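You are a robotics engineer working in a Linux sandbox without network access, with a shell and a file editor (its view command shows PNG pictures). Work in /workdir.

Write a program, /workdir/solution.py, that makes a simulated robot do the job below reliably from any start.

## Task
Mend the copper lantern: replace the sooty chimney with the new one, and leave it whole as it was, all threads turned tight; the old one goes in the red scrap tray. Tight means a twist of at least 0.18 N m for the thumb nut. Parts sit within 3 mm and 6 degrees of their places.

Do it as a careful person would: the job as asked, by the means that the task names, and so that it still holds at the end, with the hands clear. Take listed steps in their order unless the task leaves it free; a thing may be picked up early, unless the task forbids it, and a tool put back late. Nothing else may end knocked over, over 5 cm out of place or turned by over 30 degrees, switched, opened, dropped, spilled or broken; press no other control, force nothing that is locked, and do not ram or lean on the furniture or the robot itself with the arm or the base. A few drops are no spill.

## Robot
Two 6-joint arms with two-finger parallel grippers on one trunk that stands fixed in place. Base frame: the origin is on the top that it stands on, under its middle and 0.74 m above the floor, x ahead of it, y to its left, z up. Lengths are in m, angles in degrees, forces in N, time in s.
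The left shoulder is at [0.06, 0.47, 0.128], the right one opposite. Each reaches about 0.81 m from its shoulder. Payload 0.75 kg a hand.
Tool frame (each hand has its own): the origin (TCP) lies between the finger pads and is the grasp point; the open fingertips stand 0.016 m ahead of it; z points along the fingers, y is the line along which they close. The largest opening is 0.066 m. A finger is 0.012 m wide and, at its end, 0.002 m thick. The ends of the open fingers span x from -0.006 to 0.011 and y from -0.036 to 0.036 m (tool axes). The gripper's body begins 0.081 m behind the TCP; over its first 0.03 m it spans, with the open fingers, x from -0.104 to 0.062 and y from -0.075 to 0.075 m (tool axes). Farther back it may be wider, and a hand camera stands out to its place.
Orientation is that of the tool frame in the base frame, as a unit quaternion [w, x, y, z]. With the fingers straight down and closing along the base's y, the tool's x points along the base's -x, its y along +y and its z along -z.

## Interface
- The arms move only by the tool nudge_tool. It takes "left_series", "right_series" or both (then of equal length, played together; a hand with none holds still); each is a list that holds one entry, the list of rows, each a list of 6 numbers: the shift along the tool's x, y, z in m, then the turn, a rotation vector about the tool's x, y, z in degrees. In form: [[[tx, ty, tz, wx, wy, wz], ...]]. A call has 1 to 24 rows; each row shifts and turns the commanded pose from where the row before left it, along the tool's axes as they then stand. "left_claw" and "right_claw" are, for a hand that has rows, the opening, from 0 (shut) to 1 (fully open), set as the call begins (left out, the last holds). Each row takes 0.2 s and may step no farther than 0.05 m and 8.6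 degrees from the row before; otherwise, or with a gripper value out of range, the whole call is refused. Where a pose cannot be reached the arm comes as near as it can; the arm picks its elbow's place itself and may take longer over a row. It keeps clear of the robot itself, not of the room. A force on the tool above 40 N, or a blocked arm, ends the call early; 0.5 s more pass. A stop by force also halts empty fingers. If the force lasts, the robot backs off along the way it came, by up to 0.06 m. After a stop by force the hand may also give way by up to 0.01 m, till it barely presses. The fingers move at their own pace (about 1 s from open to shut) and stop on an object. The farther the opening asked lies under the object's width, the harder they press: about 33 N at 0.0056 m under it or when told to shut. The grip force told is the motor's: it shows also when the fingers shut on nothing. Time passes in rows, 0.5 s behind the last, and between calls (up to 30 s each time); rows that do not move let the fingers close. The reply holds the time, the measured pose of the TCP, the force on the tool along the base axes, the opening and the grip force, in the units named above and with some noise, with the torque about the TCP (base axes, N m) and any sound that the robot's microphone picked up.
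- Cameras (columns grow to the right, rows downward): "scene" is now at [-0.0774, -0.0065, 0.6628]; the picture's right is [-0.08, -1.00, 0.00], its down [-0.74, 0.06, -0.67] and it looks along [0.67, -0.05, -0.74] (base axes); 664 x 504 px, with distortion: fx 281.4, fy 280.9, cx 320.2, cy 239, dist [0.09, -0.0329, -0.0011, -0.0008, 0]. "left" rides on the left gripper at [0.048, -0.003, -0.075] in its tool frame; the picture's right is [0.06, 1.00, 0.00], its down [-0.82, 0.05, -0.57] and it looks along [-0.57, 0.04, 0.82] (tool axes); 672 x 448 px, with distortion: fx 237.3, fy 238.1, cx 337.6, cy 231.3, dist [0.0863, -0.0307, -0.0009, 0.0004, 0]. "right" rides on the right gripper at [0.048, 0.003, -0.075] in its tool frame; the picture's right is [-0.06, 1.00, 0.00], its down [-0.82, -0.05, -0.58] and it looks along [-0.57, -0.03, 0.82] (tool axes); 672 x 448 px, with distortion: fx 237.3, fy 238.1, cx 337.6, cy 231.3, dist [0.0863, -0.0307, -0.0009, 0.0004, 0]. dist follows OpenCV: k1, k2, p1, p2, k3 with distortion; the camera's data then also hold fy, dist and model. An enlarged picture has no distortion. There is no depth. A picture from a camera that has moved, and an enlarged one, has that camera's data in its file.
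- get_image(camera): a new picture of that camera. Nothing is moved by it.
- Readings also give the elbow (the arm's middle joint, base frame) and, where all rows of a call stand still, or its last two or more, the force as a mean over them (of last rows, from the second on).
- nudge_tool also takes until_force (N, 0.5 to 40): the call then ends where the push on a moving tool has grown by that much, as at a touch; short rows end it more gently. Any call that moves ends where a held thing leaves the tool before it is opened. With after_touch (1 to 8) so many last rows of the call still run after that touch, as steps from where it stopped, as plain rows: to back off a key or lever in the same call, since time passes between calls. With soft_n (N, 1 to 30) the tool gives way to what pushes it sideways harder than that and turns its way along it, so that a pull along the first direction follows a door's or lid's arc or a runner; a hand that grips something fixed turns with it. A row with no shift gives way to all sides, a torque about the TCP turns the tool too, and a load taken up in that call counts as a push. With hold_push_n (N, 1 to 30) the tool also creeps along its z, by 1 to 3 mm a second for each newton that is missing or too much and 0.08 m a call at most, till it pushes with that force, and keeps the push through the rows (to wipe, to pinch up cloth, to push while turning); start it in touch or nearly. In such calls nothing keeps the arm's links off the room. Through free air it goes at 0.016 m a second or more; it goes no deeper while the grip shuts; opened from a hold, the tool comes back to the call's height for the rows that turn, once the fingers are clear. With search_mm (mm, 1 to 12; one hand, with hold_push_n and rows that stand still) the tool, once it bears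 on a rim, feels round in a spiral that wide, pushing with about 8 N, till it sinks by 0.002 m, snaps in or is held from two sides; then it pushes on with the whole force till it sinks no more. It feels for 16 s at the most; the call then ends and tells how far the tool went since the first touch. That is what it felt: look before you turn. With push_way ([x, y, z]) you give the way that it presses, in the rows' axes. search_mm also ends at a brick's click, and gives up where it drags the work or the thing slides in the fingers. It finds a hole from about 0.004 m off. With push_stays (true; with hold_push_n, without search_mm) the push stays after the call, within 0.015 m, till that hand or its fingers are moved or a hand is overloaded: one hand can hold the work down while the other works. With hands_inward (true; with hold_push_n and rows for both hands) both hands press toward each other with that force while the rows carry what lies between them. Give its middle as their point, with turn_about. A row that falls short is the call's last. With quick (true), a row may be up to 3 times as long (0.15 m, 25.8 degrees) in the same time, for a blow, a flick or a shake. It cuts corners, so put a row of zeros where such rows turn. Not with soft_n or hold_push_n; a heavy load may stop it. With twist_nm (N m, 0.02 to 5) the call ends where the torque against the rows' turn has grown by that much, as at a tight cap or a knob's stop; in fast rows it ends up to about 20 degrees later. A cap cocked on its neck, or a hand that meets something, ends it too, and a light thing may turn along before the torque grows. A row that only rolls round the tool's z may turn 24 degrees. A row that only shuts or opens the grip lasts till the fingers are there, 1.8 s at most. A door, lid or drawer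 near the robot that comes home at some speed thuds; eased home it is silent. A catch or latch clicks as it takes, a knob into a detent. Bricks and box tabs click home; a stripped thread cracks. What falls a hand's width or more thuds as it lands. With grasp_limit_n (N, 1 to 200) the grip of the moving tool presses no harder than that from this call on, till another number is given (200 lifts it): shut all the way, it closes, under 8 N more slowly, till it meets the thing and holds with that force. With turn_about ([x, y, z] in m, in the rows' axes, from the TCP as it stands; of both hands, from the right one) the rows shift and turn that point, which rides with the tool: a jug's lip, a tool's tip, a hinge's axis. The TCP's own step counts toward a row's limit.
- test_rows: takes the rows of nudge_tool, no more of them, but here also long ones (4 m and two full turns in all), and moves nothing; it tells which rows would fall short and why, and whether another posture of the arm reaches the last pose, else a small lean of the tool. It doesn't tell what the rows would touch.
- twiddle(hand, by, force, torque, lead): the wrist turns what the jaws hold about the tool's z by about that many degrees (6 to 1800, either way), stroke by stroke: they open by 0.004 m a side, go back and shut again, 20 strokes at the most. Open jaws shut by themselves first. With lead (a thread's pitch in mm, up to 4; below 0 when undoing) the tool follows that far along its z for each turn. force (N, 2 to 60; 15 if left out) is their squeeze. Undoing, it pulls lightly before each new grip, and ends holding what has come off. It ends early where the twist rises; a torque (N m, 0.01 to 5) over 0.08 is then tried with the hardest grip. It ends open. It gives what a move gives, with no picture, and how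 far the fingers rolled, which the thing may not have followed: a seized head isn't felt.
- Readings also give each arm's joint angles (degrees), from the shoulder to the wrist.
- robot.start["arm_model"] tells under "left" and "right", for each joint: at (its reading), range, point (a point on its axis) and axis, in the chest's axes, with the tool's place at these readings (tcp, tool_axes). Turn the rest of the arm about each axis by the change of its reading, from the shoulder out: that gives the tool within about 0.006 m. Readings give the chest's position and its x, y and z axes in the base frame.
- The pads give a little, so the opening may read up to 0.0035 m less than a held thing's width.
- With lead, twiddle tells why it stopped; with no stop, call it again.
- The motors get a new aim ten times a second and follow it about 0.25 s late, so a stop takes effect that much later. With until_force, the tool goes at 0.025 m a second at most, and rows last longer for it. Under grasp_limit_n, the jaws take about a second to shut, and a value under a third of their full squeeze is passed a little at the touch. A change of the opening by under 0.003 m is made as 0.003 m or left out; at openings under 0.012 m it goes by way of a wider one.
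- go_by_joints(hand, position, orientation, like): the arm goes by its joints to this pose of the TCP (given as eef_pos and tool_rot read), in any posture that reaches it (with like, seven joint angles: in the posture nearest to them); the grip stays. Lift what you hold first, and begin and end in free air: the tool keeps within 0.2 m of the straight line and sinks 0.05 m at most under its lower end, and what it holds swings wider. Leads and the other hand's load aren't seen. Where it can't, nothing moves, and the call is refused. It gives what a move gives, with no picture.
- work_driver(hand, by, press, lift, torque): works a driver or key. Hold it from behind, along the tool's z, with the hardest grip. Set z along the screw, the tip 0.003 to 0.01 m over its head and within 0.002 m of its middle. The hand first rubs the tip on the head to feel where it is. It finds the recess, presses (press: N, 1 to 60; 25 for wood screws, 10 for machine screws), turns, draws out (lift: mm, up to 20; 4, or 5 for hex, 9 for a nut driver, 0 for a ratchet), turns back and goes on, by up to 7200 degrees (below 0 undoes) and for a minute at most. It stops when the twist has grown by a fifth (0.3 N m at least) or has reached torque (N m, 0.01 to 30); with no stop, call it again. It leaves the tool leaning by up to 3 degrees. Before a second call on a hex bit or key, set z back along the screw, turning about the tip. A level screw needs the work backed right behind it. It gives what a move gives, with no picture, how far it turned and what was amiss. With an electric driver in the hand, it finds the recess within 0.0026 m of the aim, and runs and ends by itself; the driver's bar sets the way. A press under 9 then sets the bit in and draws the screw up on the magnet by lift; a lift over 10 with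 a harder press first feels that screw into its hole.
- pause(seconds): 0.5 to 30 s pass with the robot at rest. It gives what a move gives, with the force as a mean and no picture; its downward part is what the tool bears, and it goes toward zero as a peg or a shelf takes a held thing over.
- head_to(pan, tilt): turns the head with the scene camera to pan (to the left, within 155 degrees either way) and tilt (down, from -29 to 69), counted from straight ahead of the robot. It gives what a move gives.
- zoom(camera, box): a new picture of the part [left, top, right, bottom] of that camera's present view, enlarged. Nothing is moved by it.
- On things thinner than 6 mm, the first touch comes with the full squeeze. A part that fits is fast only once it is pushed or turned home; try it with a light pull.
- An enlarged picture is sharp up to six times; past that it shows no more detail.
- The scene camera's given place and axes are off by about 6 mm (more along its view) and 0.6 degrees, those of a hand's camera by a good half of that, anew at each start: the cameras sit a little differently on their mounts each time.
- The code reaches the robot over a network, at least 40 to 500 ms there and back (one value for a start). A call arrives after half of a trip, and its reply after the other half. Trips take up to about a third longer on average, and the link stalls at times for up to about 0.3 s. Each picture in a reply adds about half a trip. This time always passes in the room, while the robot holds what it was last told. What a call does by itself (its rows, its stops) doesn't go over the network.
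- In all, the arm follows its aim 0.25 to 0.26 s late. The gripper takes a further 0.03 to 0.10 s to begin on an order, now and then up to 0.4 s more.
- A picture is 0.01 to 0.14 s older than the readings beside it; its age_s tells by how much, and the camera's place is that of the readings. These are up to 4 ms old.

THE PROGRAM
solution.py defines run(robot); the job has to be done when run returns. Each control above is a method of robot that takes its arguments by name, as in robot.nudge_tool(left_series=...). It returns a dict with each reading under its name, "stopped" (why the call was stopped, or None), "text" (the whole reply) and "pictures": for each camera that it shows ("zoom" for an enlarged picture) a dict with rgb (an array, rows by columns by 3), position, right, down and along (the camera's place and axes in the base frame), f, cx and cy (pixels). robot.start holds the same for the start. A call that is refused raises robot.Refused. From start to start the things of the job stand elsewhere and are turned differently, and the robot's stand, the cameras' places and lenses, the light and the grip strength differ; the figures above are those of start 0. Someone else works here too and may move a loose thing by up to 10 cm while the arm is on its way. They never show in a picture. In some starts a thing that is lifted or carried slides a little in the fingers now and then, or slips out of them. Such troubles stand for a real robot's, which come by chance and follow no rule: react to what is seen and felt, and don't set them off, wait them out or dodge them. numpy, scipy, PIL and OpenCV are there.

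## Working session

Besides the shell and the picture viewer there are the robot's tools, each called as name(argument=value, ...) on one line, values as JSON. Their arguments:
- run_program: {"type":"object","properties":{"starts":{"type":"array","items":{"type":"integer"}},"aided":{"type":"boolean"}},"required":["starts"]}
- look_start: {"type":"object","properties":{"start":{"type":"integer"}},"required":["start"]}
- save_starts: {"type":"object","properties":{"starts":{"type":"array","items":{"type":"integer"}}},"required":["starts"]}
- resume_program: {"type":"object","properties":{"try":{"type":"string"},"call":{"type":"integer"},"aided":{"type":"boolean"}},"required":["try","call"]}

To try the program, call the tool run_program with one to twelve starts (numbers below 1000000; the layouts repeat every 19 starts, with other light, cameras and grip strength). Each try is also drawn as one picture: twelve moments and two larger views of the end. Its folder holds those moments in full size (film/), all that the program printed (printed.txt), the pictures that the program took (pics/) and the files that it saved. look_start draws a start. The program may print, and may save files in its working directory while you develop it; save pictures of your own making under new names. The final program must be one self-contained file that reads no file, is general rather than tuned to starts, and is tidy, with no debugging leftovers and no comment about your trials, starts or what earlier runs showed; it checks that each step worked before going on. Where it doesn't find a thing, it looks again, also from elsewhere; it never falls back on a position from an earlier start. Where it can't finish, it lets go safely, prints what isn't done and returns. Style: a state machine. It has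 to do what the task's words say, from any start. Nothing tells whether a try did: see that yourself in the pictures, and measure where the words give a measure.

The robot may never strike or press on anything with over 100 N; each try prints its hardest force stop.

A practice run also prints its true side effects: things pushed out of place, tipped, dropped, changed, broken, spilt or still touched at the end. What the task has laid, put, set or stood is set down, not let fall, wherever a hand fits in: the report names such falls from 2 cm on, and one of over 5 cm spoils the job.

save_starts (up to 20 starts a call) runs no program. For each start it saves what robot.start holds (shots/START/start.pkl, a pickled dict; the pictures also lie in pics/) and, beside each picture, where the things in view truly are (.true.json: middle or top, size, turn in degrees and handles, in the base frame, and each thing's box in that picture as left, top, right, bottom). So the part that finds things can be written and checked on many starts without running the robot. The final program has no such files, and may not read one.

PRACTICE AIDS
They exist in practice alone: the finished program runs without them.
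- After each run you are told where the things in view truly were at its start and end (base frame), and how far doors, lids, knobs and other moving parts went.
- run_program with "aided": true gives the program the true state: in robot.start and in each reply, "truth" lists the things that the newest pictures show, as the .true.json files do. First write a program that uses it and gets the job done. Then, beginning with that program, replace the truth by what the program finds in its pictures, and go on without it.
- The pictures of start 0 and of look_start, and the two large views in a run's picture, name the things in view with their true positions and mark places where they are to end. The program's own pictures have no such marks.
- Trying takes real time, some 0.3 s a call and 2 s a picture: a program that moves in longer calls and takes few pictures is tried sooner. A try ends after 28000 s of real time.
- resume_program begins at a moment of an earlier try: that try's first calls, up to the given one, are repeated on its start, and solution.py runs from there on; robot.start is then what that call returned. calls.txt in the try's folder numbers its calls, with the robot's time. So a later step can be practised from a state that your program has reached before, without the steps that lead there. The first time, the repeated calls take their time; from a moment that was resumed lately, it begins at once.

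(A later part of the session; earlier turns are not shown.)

```bash
cd /workdir; cat src/f_hand.py
```

```text
from e_world import *
# ----------------------------------------------------------------------------
# A hand: it looks, finds its way, picks, places and turns nuts
# ----------------------------------------------------------------------------

SEEN = 0.57
PITCH = 1 * MM
THREAD = 6 * MM
STROKE = 300 * DEG
SNUG, TIGHT = 0.07, 0.24
WRIST_STIFFNESS = 0.18 / DEG


class Hand(Arm):
    known = True

    def __init__(self, robot, name, world):
        super().__init__(robot, name)
        self.world, self.held, self.other = world, None, None
        self.camera = Camera(robot, name)
        self.given = self.mount = inv(self.read) @ self.camera.lens.pose

    @property
    def pose(self):
        return self.tool

    # Looking

    def fingers(self, tool, width, shapes=FINGERS):
        return [(shapes[side], tool @ pose([0, side * width / 2, 0])) for side in (-1, 1)]

    def picture(self, points, margin):
        self.camera.lens.pose = self.tool @ self.mount
        view = self.camera.picture(points, margin)
        self.given, view.pose = inv(self.read) @ view.pose, self.tool @ self.mount
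        return view

    def calibrate(self):
        """Finds where the camera sits on the hand from the fingertips in its picture."""
        edges = self.fingers(self.tool, self.width, FINGER_EDGES)
        view = self.picture(np.vstack([apply(T, shape.points) for shape, T in edges]), 8 * MM)
        view.pose = self.tool @ self.given
        motion, share = view.fit(edges, [], self.tool, [4 * MM] * 3 + [0.3 * DEG] * 3, search=10 * MM)
        if share < SEEN:
            raise Trouble("the hand's camera does not show the fingertips")
        self.mount = inv(self.tool) @ inv(motion) @ view.pose

    def look(self, part, search=4 * MM):
        """Measures a standing part, the lantern or tray if it stands in one, and what the hand holds."""
        world = self.world
        base = part.base or part
        group = world.group(base)
        view = self.picture(np.vstack([p.points for p in group + [self.held] if p]), search + 4 * MM)
        if self.held:
            self.fit_held(view)
        if base is world.tray or world.cowl in group:
            group = [p for p in group if p.shape is not CHIMNEY]
        share = self.fit_group(view, group, search, (-3 * DEG, 0, 3 * DEG) if search > 6 * MM and not base.round else (0,))
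        if share > SEEN:
            share = self.fit_group(view, [p for p in group if p is base or not (p.round or p is part)], 2 * MM, (0,))
        if part is not base and share > SEEN:
            T, share = self.fit_part(view, part, part.pose, [2 * MM] * 3 + [0.5 * DEG, 0.5 * DEG, 3 * DEG], 6 * MM)
            part.put(inv(base.pose) @ T, base)
        if share < SEEN:
            part.doubted = True
            raise Trouble(f"the {part.name} is not where it was")

    def fit_group(self, view, group, search, turns):
        """Fits parts as one body, trying several turns. Gives the share of their edges that were found."""
        others = self.world.shapes(without=group) + self.fingers(self.tool, self.width)
        tilt_by = (0.7 * DEG + search * 1.5) * (1 if group[0] is self.world.foot else 0.3)
        spread = [search, search, 1.5 * MM + search / 6, tilt_by, tilt_by, 1 * DEG + search * 4]
        if group[0] is self.world.tray:
            spread[2:5] = 0, 0, 0
        frame = pose(np.mean([apply(p.pose, p.shape.middle) for p in group], 0))
        fits = []
        for turn in (0, 10 * DEG, 20 * DEG) if group[0].shape is NUT else turns:
            guess = frame @ upright([0, 0, 0], turn) @ inv(frame)
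            motion, share = view.fit([(p.shape, guess @ p.pose) for p in group], others, frame, spread, search)
            fits.append((motion @ guess, share))
        motion, share = max(fits, key=lambda fit: fit[1])
        if share > SEEN:
            self.adopt(group[0], motion)
            view.pose = self.tool @ self.mount
        return share

    def adopt(self, part, motion):
        """As the part stands level at a known height, the rest of its fitted motion is the hand's error."""
        level = levelled(part.pose, motion)
        tool = level @ inv(motion @ part.pose) @ self.tool
        part.put(shifted(level, (self.tool[:3, 3] - tool[:3, 3]) * FLAT))
        self.rise, self.skew = tool[2, 3] - self.read[2, 3], tool[:3, :3] @ self.read[:3, :3].T

    def fit_part(self, view, part, frame, spread, search):
        """Fits one part alone; a nut is tried at several turns. Gives its pose and the share of edges found."""
        others = self.world.shapes(without=[part]) + self.fingers(self.tool, self.width)
        fits = []
        for turn in (0, 10, 20) if part.shape is NUT else (0,):
            guess = part.pose @ upright([0, 0, 0], turn * DEG)
            motion, share = view.fit([(part.shape, guess)], others, frame, spread, search)
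            fits.append((motion @ guess, share))
        return max(fits, key=lambda fit: fit[1])

    def fit_held(self, view):
        part = self.held
        spread = [2 * MM, 0.5 * MM, 2 * MM, 1 * DEG, 3 * DEG, (5 if part.shape is NUT else 1) * DEG]
        T, share = self.fit_part(view, part, self.tool @ PINCH, spread, 6 * MM)
        if share > SEEN:
            part.put(inv(self.tool) @ T, self)

    # Finding its way

    def outward(self, place):
        return bearing(place[:3, 3] - self.chain.shoulder)

    def body(self, joints, width):
        read, points, axes = self.chain.links(joints)
        tool = pose(read[:3, 3] + self.rise * UP, self.skew @ read[:3, :3])
        along = unit(points[4] - points[2])
        forearm = pose(points[2], np.array([np.cross(axes[4], along), axes[4], along]).T)
        return [(PALM, tool), (FOREARM, forearm)] + self.fingers(tool, width)

    def obstacles(self, part):
        """All that is in the way of the hand while it handles that part."""
        things = self.world.shapes(self.world.group(part) if part else ())
        robot = [(MAST, np.eye(4)), (ARM_BASE, pose(self.chain.shoulder * FLAT))]
        return things + robot + self.other.body(self.other.joints, self.other.width)

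    def room(self, joints, obstacles, width):
        body = self.body(joints, width)
        if self.held:
            body.append((self.held.shape, body[0][1] @ self.held.local))
        return clearance(body, obstacles)

    def travel(self, target, opening=None):
        """Goes to a pose by a way that keeps clear of everything known."""
        start, end, obstacles = self.joints, self.joints_for(target), self.obstacles(self.held)
        width = max(self.width, opening or 0)
        levers = np.array([0.5, 0.5, 0.35, 0.2, 0.2, 0.08])
        rooms = [self.room(joints, obstacles, width) for joints in (start, end)]
        if rooms[1] < 2 * MM:
            raise Trouble("there is no room for the hand")

        def clear(a, b, wanted):
            length, gone = norm(levers * (b - a)), 0.0
            while gone < length:
                joints = a + (b - a) * gone / length
                needed = min([wanted] + [room - 1.5 * MM + 0.08 * norm(levers * (joints - tip))
                                         for room, tip in zip(rooms, (start, end))])
                room = self.room(joints, obstacles, width)
                if room < needed:
                    return False
                gone += max(room - needed, 6 * MM)
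            return True

        def stops(tool, joints):
            """The posture itself and others above and beside it."""
            out = unit((tool[:3, 3] - self.chain.shoulder) * FLAT)
            side = np.cross(UP, out)
            found = [joints]
            for up in (0.01, 0.04, 0.08, 0.13, 0.19, 0.25):
                for back, left in ((0, 0), (0.05, 0), (0.13, 0), (0.02, 0.06), (0.02, -0.06), (0.04, 0.13), (0.04, -0.13)):
                    place = tool[:3, 3] + up * UP - back * out + left * side
                    tries = (self.chain.inverse(pose(place, rot(-side * lean * DEG) @ tool[:3, :3])) for lean in (0, 12, 25))
                    found += [joints for joints in tries if joints is not None][:1]
            return found

        for wanted in (25 * MM, 14 * MM, 7 * MM):
            route = [end] if clear(start, end, wanted) else None
            if route is None:
                firsts = [joints for joints in stops(self.read, start) if clear(start, joints, wanted)]
                lasts = [joints for joints in stops(self.as_read(target), end) if clear(end, joints, wanted)]
                routes = sorted(([a, b, end] for a in firsts for b in lasts),
                                key=lambda r: sum(norm(levers * (q - p)) for p, q in zip([start] + r, r)))
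                route = next((r for r in routes[::max(1, len(routes) // 80)] if clear(r[0], r[1], wanted)), None)
            if route:
                for last, joints in zip([start] + route, route):
                    if joints is not last:
                        self.sweep(joints, opening=opening)
                return
        raise Trouble("there is no clear way")

    def stance(self, part, place, lean, lift):
        """The cost and the yaw of the best way to grip, with that lean, a part that is at place."""
        obstacles = self.obstacles(part)
        options = []
        for yaw in np.arange(0, 360, 10 if part.round and tilt(place) < 0.5 else 180) * DEG:
            tool = place @ part.grasp(yaw, lean)
            tools = [shifted(tool, 6 * MM * UP), shifted(tool, (lift + 14 * MM) * UP), self.hover(part, tool)]
            spare = min(self.chain.spare_reach(self.as_read(T)) for T in tools)
            turn = abs(wrap(bearing(np.cross(tool[:3, 1], UP)) - self.outward(place)))
            if (12 if self.held else 18) * MM < spare < 0.35 and turn < 160 * DEG:
                options.append((0.2 * turn + 0.04 / spare, yaw, tools))
        best = (np.inf, 0.0)
        for cost, yaw, tools in sorted(options, key=lambda option: option[0]):
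            if cost > best[0]:
                break
            room = FAR
            for joints in (self.chain.inverse(self.as_read(T)) for T in tools):
                if room > 4 * MM:
                    room = 0 if joints is None else min(room, clearance(self.body(joints, part.opening), obstacles))
            if room > 4 * MM:
                best = min(best, (cost + max(0.0, 0.03 / room - 1.5), yaw))
        return best

    def hover(self, part, tool, above=15 * MM):
        """The pose behind a grasp in which the fingertips stand that far above the part."""
        return tool @ pose([0, 0, -max(min(part.shape.top - part.grip, 1.7 * part.width), 8 * MM) - 2 * MM - above])

    # Picking and placing

    def creep(self, target, step=2.5 * MM, firm=3.5 * MM):
        """Inches up or down the vertical through the target. True if it got there, False if something bears."""
        way = np.sign(target[2, 3] - self.tool[2, 3])
        ahead = 0.0
        for _ in range(60):
            before, height = self.joints, self.tool[2, 3]
            left = way * (target[2, 3] - height)
            if left < 0.8 * MM:
                return True
            asked = ahead + min(step if ahead == 0 else step / 2, left)
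            self.inch(pose([*target[:2, 3], height + way * asked], target))
            ahead = asked - way * (self.tool[2, 3] - height)
            if ahead > firm or (way < 0 and ahead > 1.5 * MM and self.force[2] > 9):
                break
            if ahead < 0.5 * asked:
                self.learn(before)
                ahead = 0.0
        return False

    def shut(self, part, squeeze):
        self.relax(4, opening=0, grasp_limit_n=squeeze)
        if not self.feels(part):
            raise Trouble(f"the fingers missed the {part.name}")

    def feels(self, part):
        return abs(self.width + 0.5 * MM - part.width) < 3 * MM

    def above_seat(self, part):
        return (inv(self.world.foot.pose @ part.seat) @ part.pose)[2, 3]

    def seize(self, part, grasp):
        """Closes in on a part by sight and grips it; grasp() is the pose for that."""
        self.travel(self.hover(part, grasp()), part.opening)
        self.look(part, 20 * MM)
        self.settle(self.hover(part, grasp(), 3 * MM), 1.2 * MM, 2 * MM, 4)
        self.look(part)
        self.settle(grasp() @ pose([0, 0, -2 * MM]), 1.5 * MM, 3 * MM, 2)
        self.settle(grasp(), 0.8 * MM, 1 * MM, 3)
        self.shut(part, part.squeeze)

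    def at_rod(self, place):
        """The pose for gripping the nearer rod of a lantern at place, low down so that a pull does not tip it."""
        off = wrap(self.outward(place) - bearing(place[:3, 0]), np.pi)
        rod = upright(place[:3, 3], self.outward(place) - off) @ pose([-ROD_X * MM, 0, 0])
        return rod @ self.world.foot.grasp(np.clip(off, -35 * DEG, 35 * DEG), 75 * DEG)

    def pull(self, goal):
        """Draws the lantern, which is too heavy to lift, over the board to goal."""
        foot = self.world.foot
        step = inv(foot.pose) @ goal
        self.seize(foot, lambda: self.at_rod(foot.pose))
        self.slide(step)
        self.release(foot)

    def push(self, goal):
        """Pushes the lantern over the board to goal, with both open fingertips against its foot."""
        foot = self.world.foot
        step = inv(foot.pose) @ goal
        touch = upright([0, 0, 0], bearing(step[:3, 3])) @ pose([-58 * MM, 0, 26 * MM], fingers_down(0, 58 * DEG)) @ inv(PINCH)
        back = -unit(step[:3, 3])
        self.travel(foot.pose @ shifted(touch, 30 * MM * back + 15 * MM * UP), WIDEST)
        self.look(foot, 25 * MM)
        self.settle(foot.pose @ shifted(touch, 6 * MM * back), 2 * MM, 2 * MM, 4)
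        self.glide(foot.pose @ touch)
        self.slide(step)
        self.glide(shifted(self.tool, 30 * MM * foot.pose[:3, :3] @ back + 15 * MM * UP))

    def slide(self, step):
        """Takes the lantern along by step, a motion in its own frame. What the load does to the joints is not kept."""
        foot = self.world.foot
        sag, play = self.sag.copy(), self.play.copy()
        start, target = self.tool, foot.pose @ step @ inv(foot.pose) @ self.tool
        for _ in range(3):
            if norm(gap(self.tool, target)[:2]) > 7 * MM:
                self.glide(target, 5 * MM)
        self.sag, self.play = sag, play
        foot.put(levelled(foot.pose, self.tool @ inv(start)))
        self.relax()

    def pick(self, part, yaw, lean):
        spins = part.round and tilt(part.pose) < 0.5
        first = bearing(part.pose[:3, 1])
        self.seize(part, lambda: part.pose @ part.grasp(yaw + (first - bearing(part.pose[:3, 1])) * spins, lean))
        start, guided = self.tool, part.base is self.world.foot
        height = self.above_seat(part) if guided else part.lift
        part.put(inv(start) @ part.pose, self)
        self.held = part
        if guided:
            self.creep(shifted(start, max(part.entry - height + 3 * MM, 3 * MM) * UP), 3.5 * MM, 7 * MM)
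            self.look(self.world.foot, 6 * MM)
            if self.above_seat(part) < (height + part.entry) / 2 + 1 * MM:
                self.creep(start)
                self.let_go(shifted(part.seat, height * UP), self.world.foot)
                raise Trouble(f"the {part.name} does not come off")
        self.settle(shifted(start, max(part.lift - height + 10 * MM, 10 * MM) * UP), 3 * MM, 2.5 * MM, 4)

    def place(self, goal, yaw, base=None):
        """Sets the held part down at goal, a pose on base, with the hand turned by yaw in the goal's frame."""
        part, foot = self.held, self.world.foot

        def tool(height):
            grasp = inv(part.local)
            spin = yaw - bearing(np.cross(grasp[:3, 1], UP))
            spin -= 0 if part.round else wrap(spin, np.pi)
            return shifted((base.pose if base else np.eye(4)) @ goal @ upright([0, 0, 0], spin) @ grasp, height * UP)

        self.travel(tool((part.lift if base else 0) + (30 if base and part.shape is NUT else 14) * MM))
        if base is foot:
            self.look(self.world.yoke if part.shape is NUT else foot, 15 * MM)
            self.insert(tool)
            self.let_go(upright((inv(foot.pose) @ part.pose)[:3, 3] * FLAT + goal[2, 3] * UP + THREAD * (part.shape is NUT) * UP), foot)
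            return
        if base:
            self.look(base, 25 * MM)
            self.settle(tool(part.lift + 8 * MM), 2 * MM, 4 * MM, 3)
            self.glide(tool(12 * MM))
        else:
            self.fit_held(self.picture(part.points, 10 * MM))
        if self.creep(tool(-14 * MM)) or self.tool[2, 3] > tool(10 * MM)[2, 3]:
            raise Trouble(f"the {part.name} does not touch down where it should")
        stands = (inv(base.pose) if base else np.eye(4)) @ part.pose
        self.let_go(upright([*stands[:2, 3], goal[2, 3]], bearing(stands[:3, 0])), base)

    def insert(self, tool):
        """Lowers the held part into its seat, feeling around if it meets the rim; tool(height) is the pose for that."""
        part, foot = self.held, self.world.foot
        rest = THREAD if part.shape is NUT else 0.0
        if part.lift > part.entry:
            self.settle(tool(part.lift + 5 * MM), 1.2 * MM, 3 * MM, 4)
            self.settle(tool(part.entry + 10 * MM), 2 * MM, 4 * MM, 2)
        for attempt in range(12):
            aside = rot(UP * 2.4 * attempt)[:, 0] * 0.8 * MM * np.sqrt(max(attempt - 1, 0))
            self.settle(shifted(tool(part.entry + 5 * MM), aside), 0.8 * MM, 1.5 * MM, 4)
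            self.look(foot)
            self.settle(shifted(tool(part.entry + 2.5 * MM), aside), 0.35 * MM, 1 * MM, 5)
            self.creep(shifted(tool(part.entry - 2 * MM), aside), 1.5 * MM)
            self.creep(shifted(tool(rest - 4 * MM), aside))
            self.look(foot)
            if self.above_seat(part) < rest + 2.5 * MM:
                return
            self.creep(shifted(self.tool, 3 * MM * UP), 3.5 * MM, 7 * MM)
        raise Trouble(f"the {part.name} does not go into its place")

    def let_go(self, local, base):
        """Notes where the held part now stands and releases it."""
        part, self.held = self.held, None
        part.put(local, base)
        self.relax()
        self.release(part)

    def release(self, part):
        self.relax(opening=part.opening)
        self.glide(self.hover(part, self.tool))

    def back_off(self):
        """Gets clear after a mishap, keeping hold of a part that is still between the fingers."""
        self.take(self.robot.pause(seconds=0.5))
        if self.held and not self.feels(self.held):
            self.held.put(None)
            self.held = None
        self.resync()
        if not self.held:
            self.relax(opening=max(self.width + 10 * MM * (self.squeeze > 3), 30 * MM))
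        rise = min(0.25 - self.tool[2, 3], 40 * MM + (self.held.lift if self.held else 0))
        for way in (UP if self.held else -self.tool[:3, 2], unit(UP - unit(self.tool[:3, 3] - self.chain.shoulder))):
            target = shifted(self.tool, rise * way)
            if rise > 0 and self.chain.inverse(self.as_read(target)) is not None:
                self.glide(target, 8 * MM)
                break

    def unload(self):
        """Lowers a part that is still held onto whatever is under it, and lets go."""
        if self.held:
            self.creep(pose(self.tool[:3, 3] * FLAT, self.tool), 5 * MM, 6 * MM)
            self.let_go(self.held.pose, None)

    # Turning nuts

    def at_nut(self, nut, turn=0.0, firm=False):
        """The pose for gripping a nut on its rod: on the wrist's axis for long strokes, mid-pad for firm ones."""
        tool = pose(nut.pose[:3, 3] + nut.grip * UP, fingers_down(self.outward(nut.pose) + turn)) @ inv(PINCH)
        return tool if firm else tool @ pose([PINCH[0, 3], 0, -1 * MM])

    def visit(self, nut):
        self.travel(self.hover(nut, self.at_nut(nut)), nut.opening)
        self.look(nut, 15 * MM)
        self.settle(self.hover(nut, self.at_nut(nut), 0), 1.5 * MM, 2 * MM, 3)
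        self.look(nut)

    def grip_nut(self, nut, turn, squeeze, firm=False):
        """Rolls the open fingers round the nut to that turn, centres them on it by sight and shuts them."""
        self.roll(self.joints_for(self.at_nut(nut, turn))[5] - self.joints[5])
        T, share = self.fit_part(self.picture(nut.points, 12 * MM), nut, nut.pose, [3 * MM, 3 * MM, 0, 0, 0, 5 * DEG], 7 * MM)
        if share < SEEN:
            raise Trouble("the thumb nut is not between the fingers")
        foot = self.world.foot
        foot.put(shifted(foot.pose, (T - nut.pose)[:3, 3] * FLAT))
        self.settle(self.at_nut(nut, turn, firm), 0.8 * MM, 1.2 * MM, 4)
        self.shut(nut, squeeze)

    def turn_nut(self, nut, angle, firm=False):
        """Turns the gripped nut clockwise by angle. Gives the twist against that, with the wrist's friction."""
        if firm:
            start, count = self.chain.forward(self.aim) @ PINCH, int(np.ceil(abs(angle) / (7 * DEG)))
            self.send([self.chain.inverse(start @ upright([0, 0, 0], angle * (k + 1) / count) @ inv(PINCH)) for k in range(count)])
        else:
            self.roll(angle)
        height = np.clip(self.above_seat(nut) - PITCH * angle / (2 * np.pi), 0, THREAD)
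        nut.put(shifted(nut.seat, height * UP), nut.base)
        return np.sign(angle) * (self.torque[2] + WRIST_STIFFNESS * (self.aim[5] - self.joints[5])) / 2

    def unscrew(self, nut):
        """Turns a nut up to the end of its thread."""
        self.visit(nut)
        height = self.above_seat(nut)
        if height < 2 * MM:
            height = 0.0
            self.grip_nut(nut, -30 * DEG, 60, firm=True)
            self.turn_nut(nut, -60 * DEG, firm=True)
            self.relax(opening=nut.opening)
        for _ in range(max(2, int(np.ceil((THREAD + 0.6 * PITCH - height) / PITCH * 2 * np.pi / STROKE)))):
            self.grip_nut(nut, -STROKE / 2, 12)
            self.turn_nut(nut, -STROKE)
            self.relax(opening=nut.opening)
        self.leave(nut)

    def run_down(self, nut):
        """Turns a nut down its thread with a light grip until it bears. Gives the twist that it ran with."""
        self.visit(nut)
        twists, bears = [], False
        for _ in range(11):
            self.grip_nut(nut, STROKE / 2, 12)
            self.inch(shifted(self.tool, -0.7 * MM * UP))
            left = STROKE
            while left > 0 and not bears:
                angle = min(left, 30 * DEG if self.above_seat(nut) < 1.3 * PITCH else STROKE / 4)
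                twists.append(self.turn_nut(nut, angle))
                left -= angle + 1e-6
                limit = min(np.median(twists), 0.16) + SNUG
                bears = twists[-1] > limit and self.turn_nut(nut, 4 * DEG) > limit
            self.relax(opening=nut.opening)
            if bears:
                break
        self.leave(nut)
        if not bears:
            raise Trouble("the thumb nut does not take on its thread")
        return limit - SNUG

    def tighten(self, nut, drag):
        """Turns a snug nut on in small steps until it takes the full twist beyond drag, the twist of free running."""
        self.visit(nut)
        twist = 0.0
        for _ in range(4):
            self.grip_nut(nut, 30 * DEG, 60, firm=True)
            for _ in range(15):
                twist = self.turn_nut(nut, (2 if twist > 0.6 * TIGHT else 4) * DEG, firm=True) - drag
                if twist > TIGHT:
                    break
            self.relax()
            self.relax(opening=nut.opening)
            if twist > TIGHT:
                break
        self.leave(nut)
        return twist

    def leave(self, nut):
        self.glide(self.hover(nut, self.tool))
        self.roll(self.joints_for(self.at_nut(nut))[5] - self.joints[5])
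        self.look(nut, 8 * MM)
```

```bash
cd /workdir; cat src/d_arm.py src/e_world.py
```

```text
from c_vision import *
# ----------------------------------------------------------------------------
# The arms
# ----------------------------------------------------------------------------

JOINTS = [0, 1, 3, 4, 5, 6]
WIDEST = 66 * MM
LEAST_ELBOW = 20 * DEG
USUAL_SAG = np.radians([0, 1.0, 0.9, 0, -0.1, 0])


class Trouble(Exception):
    """A step did not work out."""


class Chain:
    """The kinematics of one arm."""

    def __init__(self, start, name):
        model, chest = start["arm_model"][name], np.array(start["chest position"])
        self.rest = np.radians(model["at"])[JOINTS]
        self.low, self.high = (np.radians(model["range"])[JOINTS] + [2 * DEG, -2 * DEG]).T
        self.low[2] = LEAST_ELBOW
        self.points = np.array(model["point"])[JOINTS] + chest
        self.axes = unit(np.array(model["axis"])[JOINTS])
        self.tool = pose(model["tcp"] + chest, Rotation.from_matrix(np.array(model["tool_axes"]).T).as_matrix())
        self.shoulder, elbow, wrist = self.points[[1, 2, 4]]
        self.lengths = norm(elbow - self.shoulder), norm(wrist - elbow)
        self.wrist = apply(inv(self.tool), wrist)
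        self.zero = self.rest[:3] - self.angles_to(wrist)

    def angles_to(self, wrist):
        way, (a, b) = wrist - self.shoulder, self.lengths
        d = norm(way)
        return np.array([self.axes[0, 2] * bearing(way),
                         np.arccos(way[2] / d) - np.arccos((a * a + d * d - b * b) / (2 * a * d)),
                         np.arccos((d * d - a * a - b * b) / (2 * a * b))])

    def links(self, joints):
        """The tool's pose, and a point on each joint's axis and its direction."""
        T, points, axes = np.eye(4), [], []
        for point, axis, angle in zip(self.points, self.axes, joints - self.rest):
            points.append(apply(T, point))
            axes.append(T[:3, :3] @ axis)
            turn = rot(axis * angle)
            T = T @ pose(point - turn @ point, turn)
        return T @ self.tool, np.array(points), np.array(axes)

    def forward(self, joints):
        return self.links(joints)[0]

    def jacobian(self, joints):
        T, points, axes = self.links(joints)
        return np.vstack([np.cross(axes, T[:3, 3] - points).T, axes.T])

    def spare_reach(self, target):
        return sum(self.lengths) - norm(apply(target, self.wrist) - self.shoulder)

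    def inverse(self, target):
        """The joints that reach the target, elbow up, or None."""
        if not 0 < self.spare_reach(target) < 0.48:
            return None
        joints = np.r_[self.zero + self.angles_to(apply(target, self.wrist)), 0, 0, 0]
        straight, _, axes = self.links(joints)
        signs = np.sign(np.einsum("ij,ji->i", axes[3:], straight[:3, [2, 1, 2]]))
        joints[3:] = signs * Rotation.from_matrix(straight[:3, :3].T @ target[:3, :3]).as_euler("ZYZ")
        if abs(joints[3]) > 130 * DEG:
            joints[3:] = wrap(joints[3:] * [1, -1, 1] + [np.pi, 0, np.pi])
        joints += np.linalg.lstsq(self.jacobian(joints), gap(self.forward(joints), target), rcond=1e-3)[0]
        return joints if np.all((joints > self.low) & (joints < self.high)) else None


class Arm:
    """Drives one arm. Each joint rests within its play of aim + sag; both are learnt as it moves."""

    def __init__(self, robot, name):
        self.robot, self.name = robot, name
        self.chain = Chain(robot.start, name)
        self.take(robot.start)
        self.aim = self.joints - USUAL_SAG
        self.sag = USUAL_SAG.copy()
        self.play = np.radians([0.3, 0.55, 0.3, 0.1, 0.1, 0.3])
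        self.rise, self.skew = 0.0, np.eye(3)

    def take(self, reply):
        self.reply = reply
        joints = np.radians(reply[self.name + "_joint angles"])[JOINTS]
        miss = reply[self.name + "_eef_pos"] - self.chain.forward(joints)[:3, 3]
        rate = self.chain.jacobian(joints)[:3]
        self.joints = joints + rate.T @ np.linalg.solve(rate @ rate.T + 0.005 * np.eye(3), miss)
        self.read = self.chain.forward(self.joints)
        self.width, self.squeeze = reply[self.name + "_grip_width"], reply[self.name + "_gripper_force"]
        self.force = np.array(reply[self.name + "_contact_force"])
        self.torque = np.array(reply[self.name + "_wrist_torque"])

    @property
    def tool(self):
        """The tool's pose as read, with the errors in height and tilt that the camera has shown taken out."""
        return pose(self.read[:3, 3] + self.rise * UP, self.skew @ self.read[:3, :3])

    def as_read(self, tool):
        return pose(tool[:3, 3] - self.rise * UP, self.skew.T @ tool[:3, :3])

    def joints_for(self, tool):
        joints = self.chain.inverse(self.as_read(tool))
        if joints is None:
            raise Trouble("a pose is out of reach")
        return joints

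    def send(self, aims, opening=None, **options):
        """Commands these joint angles, one row each."""
        if opening is not None:
            options[self.name + "_claw"] = float(np.clip(opening / WIDEST, 0, 1))
        for first in range(0, len(aims), 24):
            batch = [self.aim] + list(aims[first:first + 24])
            poses = [self.chain.forward(joints) for joints in batch]
            steps = [inv(a) @ b for a, b in zip(poses, poses[1:])]
            options[self.name + "_series"] = [[np.r_[step[:3, 3], rotvec(step) / DEG].tolist() for step in steps]]
            self.take(self.robot.nudge_tool(**options))
            self.aim = batch[-1]
            if self.reply["stopped"]:
                self.aim = self.joints.copy()
                raise Trouble(self.reply["stopped"])
            if "out of reach" in self.reply["text"]:
                self.aim = self.joints - self.sag
                raise Trouble("the arm fell short of a pose")

    def resync(self):
        """Commands the present pose outright, so that the aim is known again."""
        read, aim = self.read, self.joints
        x, y, z, w = Rotation.from_matrix(read[:3, :3]).as_quat()
        self.take(self.robot.go_by_joints(hand=self.name, position=read[:3, 3].tolist(), orientation=[w, x, y, z]))
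        self.aim, self.sag = aim, USUAL_SAG.copy()

    def learn(self, before):
        moved, lag = self.joints - before, self.joints - self.aim
        share = 0.0 if abs(moved).max() > 5 * DEG else 0.35
        for j in range(6):
            way = np.sign(moved[j]) if abs(moved[j]) > 0.12 * DEG else np.sign(self.sag[j] - lag[j])
            extra = way * (self.sag[j] - lag[j]) - self.play[j]
            if abs(moved[j]) > 0.12 * DEG or extra > 0:
                self.sag[j] -= 0.7 * (1 - share) * way * extra
                self.play[j] = np.clip(self.play[j] + 0.7 * share * extra, 0, 2 * DEG)

    def follow(self, track, **options):
        """Leads the joints along a track of close postures, each aimed at from the far side of its play."""
        before = last = self.joints
        aims = [self.aim]
        for joints in track:
            way = np.sign(joints - last)
            aims.append(np.where(abs(joints - last) > 1e-6, joints - self.sag + way * self.play, aims[-1]))
            last = joints
        self.send(aims[1:], **options)
        self.learn(before)

    def sweep(self, joints, speed=0.035, **options):
        """Goes to a posture, all joints together."""
        way = joints - self.joints
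        rates = [self.chain.jacobian(self.joints + part * way) @ way for part in np.linspace(0, 1, 5)]
        rows = max(max(norm(rate[:3]) / speed, norm(rate[3:]) / (6.5 * DEG)) for rate in rates)
        self.follow([self.joints + part * way for part in eased(rows)], **options)

    def glide(self, target, speed=0.012, **options):
        """Goes to a pose in a straight line."""
        start = self.tool
        way = gap(start, target)
        rows = max(norm(way[:3]) / speed, norm(way[3:]) / (5 * DEG))
        self.follow([self.joints_for(pose(start[:3, 3] + part * way[:3], rot(part * way[3:]) @ start[:3, :3]))
                     for part in eased(rows)], **options)

    def inch(self, target):
        """One small move toward the target, leaving alone the joints that need not move."""
        weights = np.array([1 / (0.2 * MM)] * 2 + [1 / (0.4 * MM)] + [1 / (0.5 * DEG)] * 3)
        jacobian = weights[:, None] * self.chain.jacobian(self.joints)
        miss = weights * gap(self.read, self.as_read(target))
        free = np.ones(6, bool)
        for _ in range(2):
            step, part = np.zeros(6), jacobian[:, free]
            step[free] = np.linalg.solve(part.T @ part + np.eye(free.sum()) / (1.5 * DEG) ** 2, part.T @ miss)
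            free &= np.abs(step) > 0.03 * DEG
        aim = np.where(step != 0, self.joints + step - self.sag + np.sign(step) * self.play, self.aim)
        self.send([self.aim + 0.7 * (aim - self.aim), aim])

    def settle(self, target, across=0.6 * MM, along=1.0 * MM, tries=8):
        """Closes in on a pose in free air, to within these distances across and along the vertical."""
        for _ in range(tries):
            miss = gap(self.tool, target)
            if norm(miss[:2]) < across and abs(miss[2]) < along and norm(miss[3:]) < 0.8 * DEG:
                return
            before = self.joints
            if norm(miss[:3]) > 6 * MM or norm(miss[3:]) > 3 * DEG:
                self.glide(target)
            else:
                self.inch(target)
                self.learn(before)

    def relax(self, rows=2, **options):
        """Stays, with each joint's aim in the middle of its play so that the tool presses on nothing."""
        self.send([self.joints - self.sag] * rows, **options)

    def roll(self, angle, rate=20 * DEG, **options):
        count = int(np.ceil(abs(angle) / rate))
        self.send([self.aim + np.eye(6)[5] * angle * (k + 1) / count for k in range(count)], **options)


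def eased(rows):
    """Shares of a way that takes about that many rows at full speed, starting and ending gently."""
    speeds = np.r_[0.4, np.ones(max(int(np.ceil(rows - 1)), 0)), 0.5, 0.15]
    return np.cumsum(speeds) / speeds.sum()
from d_arm import *
# ----------------------------------------------------------------------------
# What is where
# ----------------------------------------------------------------------------

BOARD_TOP, TRAY_FLOOR = 10 * MM, 4 * MM
PINCH = pose([3 * MM, 0, 14 * MM])

# Colours as a View's tones less those of the grey board: the middle, and how far they spread.
COPPER = (-0.1, 0.80, 0.72), (0.90, 0.25, 0.25)
RED = (-0.2, 1.12, 0.48), (0.80, 0.40, 0.17)
BRASS = (0.0, 0.33, 0.87), (0.90, 0.20, 0.30)
AMBER = (0.0, 0.22, 0.47), (0.30, 0.14, 0.27)
GLASS = (0.8, -0.14, -0.08), (0.35, 0.14, 0.12)
SOOT = (-0.6, 0.10, 0.12), (0.55, 0.16, 0.17)


class Part:
    """A thing on the board. A lantern part has a seat on the foot; it is guided over the last entry mm down to
    that and is clear of it lift mm higher. It is gripped grip mm above its underside, where it is width mm wide."""

    doubted = False

    def __init__(self, name, shape, colour, seat=(0, 0), entry=0, lift=0, grip=0, width=0, squeeze=15, round_=True):
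        self.name, self.shape, self.colour, self.squeeze, self.round = name, shape, colour, squeeze, round_
        self.seat = pose([seat[0] * MM, 0, seat[1] * MM])
        self.entry, self.lift, self.grip, self.width = entry * MM, lift * MM, grip * MM, width * MM
        self.opening = min(max(self.width + 13 * MM, 30 * MM), WIDEST)
        self.base, self.local = None, None

    @property
    def known(self):
        return self.local is not None and (self.base is None or self.base.known)

    @property
    def pose(self):
        return self.local if self.base is None else self.base.pose @ self.local

    @property
    def points(self):
        return apply(self.pose, self.shape.points)

    def put(self, local, base=None):
        """Notes that the part has this pose on base (the foot, the tray or a hand) or stands free."""
        self.local, self.base, self.doubted = local, base, False

    def grasp(self, yaw, lean):
        """The tool's pose in the part's frame."""
        return pose([0, 0, self.grip], fingers_down(yaw, lean)) @ pose([0, 0, 10 * MM * np.sin(lean) ** 2]) @ inv(PINCH)

    def rests(self):
        """The poses in which the part can rest on a level top, with its middle over the origin."""
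        yaws = np.arange(0, 180, 15) * DEG
        turns = [rot(UP * yaw) for yaw in ([0] if self.round else yaws)]
        if self.shape in (CHIMNEY, GLOBE):
            turns += [rot(UP * yaw) @ rot([0, np.pi / 2, 0]) for yaw in yaws]
        return [pose(-turn @ self.shape.middle * FLAT - (self.shape.points @ turn[2]).min() * UP, turn) for turn in turns]


class World:
    def __init__(self):
        self.board = None
        self.foot = Part("lantern", FOOT, COPPER, grip=60, width=5.4, squeeze=60, round_=False)
        self.tray = Part("scrap tray", TRAY, RED, round_=False)
        self.new = Part("new chimney", CHIMNEY, GLASS, (0, 38), entry=10, lift=26, grip=58, width=30)
        self.old = Part("sooty chimney", CHIMNEY, SOOT, (0, 38), entry=10, lift=26, grip=58, width=30)
        self.globe = Part("globe", GLOBE, AMBER, (0, 38), entry=10, lift=72, grip=70, width=57)
        self.cowl = Part("cowl", COWL, COPPER, (0, 122), entry=6, lift=6, grip=20, width=44)
        self.yoke = Part("yoke", YOKE, BRASS, (0, 162), entry=16, lift=16, grip=3, width=20, squeeze=25, round_=False)
        self.nuts = [Part("thumb nut", NUT, BRASS, (x, 167), entry=11, lift=11, grip=7, width=25, squeeze=25)
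                     for x in (-ROD_X, ROD_X)]
        self.parts = [self.foot, self.tray, self.new, self.old, self.globe, self.cowl, self.yoke] + self.nuts
        for part in self.parts[3:]:
            part.put(part.seat, self.foot)

    def group(self, base):
        """A thing with all that stands on it."""
        return [base] + [part for part in self.parts if part.base is base]

    def shapes(self, without=()):
        return [(part.shape, part.pose) for part in self.parts if part.known and part not in without]

    def inset(self, place):
        """How far a place lies within the board's edges."""
        return (BOARD_SIZE / 2 - abs(apply(inv(self.board), place)[:2])).min()

    def level(self, place):
        """The height at which a thing rests at that place."""
        return BOARD_TOP + TRAY_FLOOR if self.in_tray(place) else BOARD_TOP * (self.inset(place) > -10 * MM)

    def in_tray(self, place):
        return self.tray.known and np.all(abs(apply(inv(self.tray.pose), place)[:2]) < TRAY.points.max(0)[:2] - 8 * MM)


def clearance(movers, obstacles):
    """The least distance between two lists of (shape, pose), and from the first down to the board."""
    least = FAR
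    for shape, T in movers:
        middle = apply(T, shape.middle)
        least = min(least, (shape.points @ T[2, :3]).min() + T[2, 3] - BOARD_TOP + 6 * MM)
        for other, U in obstacles:
            if norm(apply(U, other.middle) - middle) < shape.radius + other.radius + least:
                between = inv(U) @ T
                least = min(least, other.distance(apply(between, shape.points)),
                            shape.distance(apply(inv(between), other.points)))
    return least


def levelled(T, motion):
    """The pose T, moved only by the level shift and the turn about the vertical that are in motion."""
    return upright([*(motion @ T)[:2, 3], T[2, 3]], rotvec(motion)[2]) @ pose(axes=T)


def find_board(view):
    """The pose of the board: the grey oblong with the most wood around it, or None."""
    pitch = 5 * MM
    places = (grid(1.2, 1.6, pitch) + [0.35, 0, BOARD_TOP]).reshape(241, 321, 3)
    warmth = cv2.remap(view.tones[..., 2].copy(), view.project(places).astype(np.float32), None, cv2.INTER_LINEAR)
    cells = grid(0.76, 0.76, pitch)
    found = []
    for yaw in np.arange(0, 180, 2) * DEG:
        inset = (BOARD_SIZE / 2 - abs(cells @ rot(UP * yaw))[:, :2]).min(1).reshape(153, 153)
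        inside, around = (inset > 0) & (inset < 40 * MM), (inset < 0) & (inset > -20 * MM)
        score = cv2.filter2D(warmth, -1, around / around.sum() - inside / inside.sum(), borderType=cv2.BORDER_CONSTANT)
        found.append((score.max(), upright(places.reshape(-1, 3)[score.argmax()], yaw)))
    score, board = max(found, key=lambda f: f[0])
    return board if score > 0.12 else None


class Search:
    """Looks over the whole board with one camera."""

    def __init__(self, world, camera, cover=()):
        self.world, self.camera, self.cover = world, camera, list(cover)
        self.view = camera.picture(apply(world.board, BOARD.points), 70 * MM)
        self.tones = self.view.tones - self.view.tone_at(apply(world.board, grid(*BOARD_SIZE * 0.9, 20 * MM)))

    def patches(self, part, others):
        """Where the part's colour shows, and where other things would hide it."""
        middle, spread = part.colour
        hidden = self.view.silhouette([thing for thing in others if thing[0] is not TRAY or part.colour is COPPER])
        return ((((self.tones - middle) / spread) ** 2).sum(2) < 1).astype(np.uint8) * (1 - hidden), hidden

    def misses(self, part):
        """Whether the part's place is in plain view and the part is not there."""
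        coloured, hidden = self.patches(part, self.world.shapes(without=[part]) + self.cover)
        inside = self.view.silhouette([(part.shape, part.pose)])
        if (inside * hidden).sum() >= 0.4 * inside.sum() or not self.view.shows(part.points).all():
            return False
        score, T = self.view.match((coloured + 0.3 * hidden).astype(np.float32), part.shape, part.pose)
        return score < 0.2 or norm(gap(part.pose, T)[:2]) > 20 * MM

    def guesses(self, part, others):
        """Poses in which the part would explain a patch of its colour, with how well; the best first."""
        view = self.view
        coloured, hidden = self.patches(part, others)
        likeness = (coloured + 0.3 * hidden).astype(np.float32)
        height = BOARD_TOP + min(part.shape.middle[2], 30 * MM)
        places = []
        for mask in (coloured * view.silhouette([(BOARD, self.world.board)]), coloured):
            _, _, stats, centres = cv2.connectedComponentsWithStats(cv2.morphologyEx(mask, cv2.MORPH_OPEN, np.ones((3, 3))))
            for place in view.on_level(centres[1 + np.argsort(-stats[1:, cv2.CC_STAT_AREA])[:6]], height):
                if self.world.inset(place) > -0.12 and all(norm(place - other) > 10 * MM for other in places):
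                    places.append(place)
        found = [view.match(likeness, part.shape, shifted(rest, place * FLAT + self.world.level(place) * UP))
                 for place in places for rest in part.rests()]
        return sorted((f for f in found if f[0] > 0.25), key=lambda f: -f[0])

    def find(self, part):
        """Notes where the part is and gives True, if it is in sight."""
        group = self.world.group(part)
        others = self.world.shapes(without=group) + self.cover
        shown = [(part.shape, np.eye(4))] + [(p.shape, p.local) for p in group[1:] if p.shape is not CHIMNEY]
        guesses = self.guesses(part, others)
        for _ in range(3):
            if not guesses:
                break
            best, place = guesses[0]
            here = [norm(apply(T - place, part.shape.middle)) < 30 * MM for _, T in guesses]
            view = self.camera.picture(apply(place, part.shape.points), 25 * MM)
            fits = []
            for score, T in (guess for guess, near in zip(guesses, here) if near and guess[0] > 0.75 * best):
                turn = 0 if part.round and tilt(T) < 0.1 else 8 * DEG
                motion, share = view.fit([(shape, T @ local) for shape, local in shown], others,
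                                         pose(apply(T, part.shape.middle)), [8 * MM, 8 * MM, 0, 0.3 * DEG, 0.3 * DEG, turn], 8 * MM, 1)
                fits.append((share, score, levelled(T, motion)))
            share, _, T = max(fits, key=lambda fit: fit[0] + fit[1])
            if share > 0.45:
                part.put(T)
                return True
            guesses = [guess for guess, near in zip(guesses, here) if not near]
        return False
```

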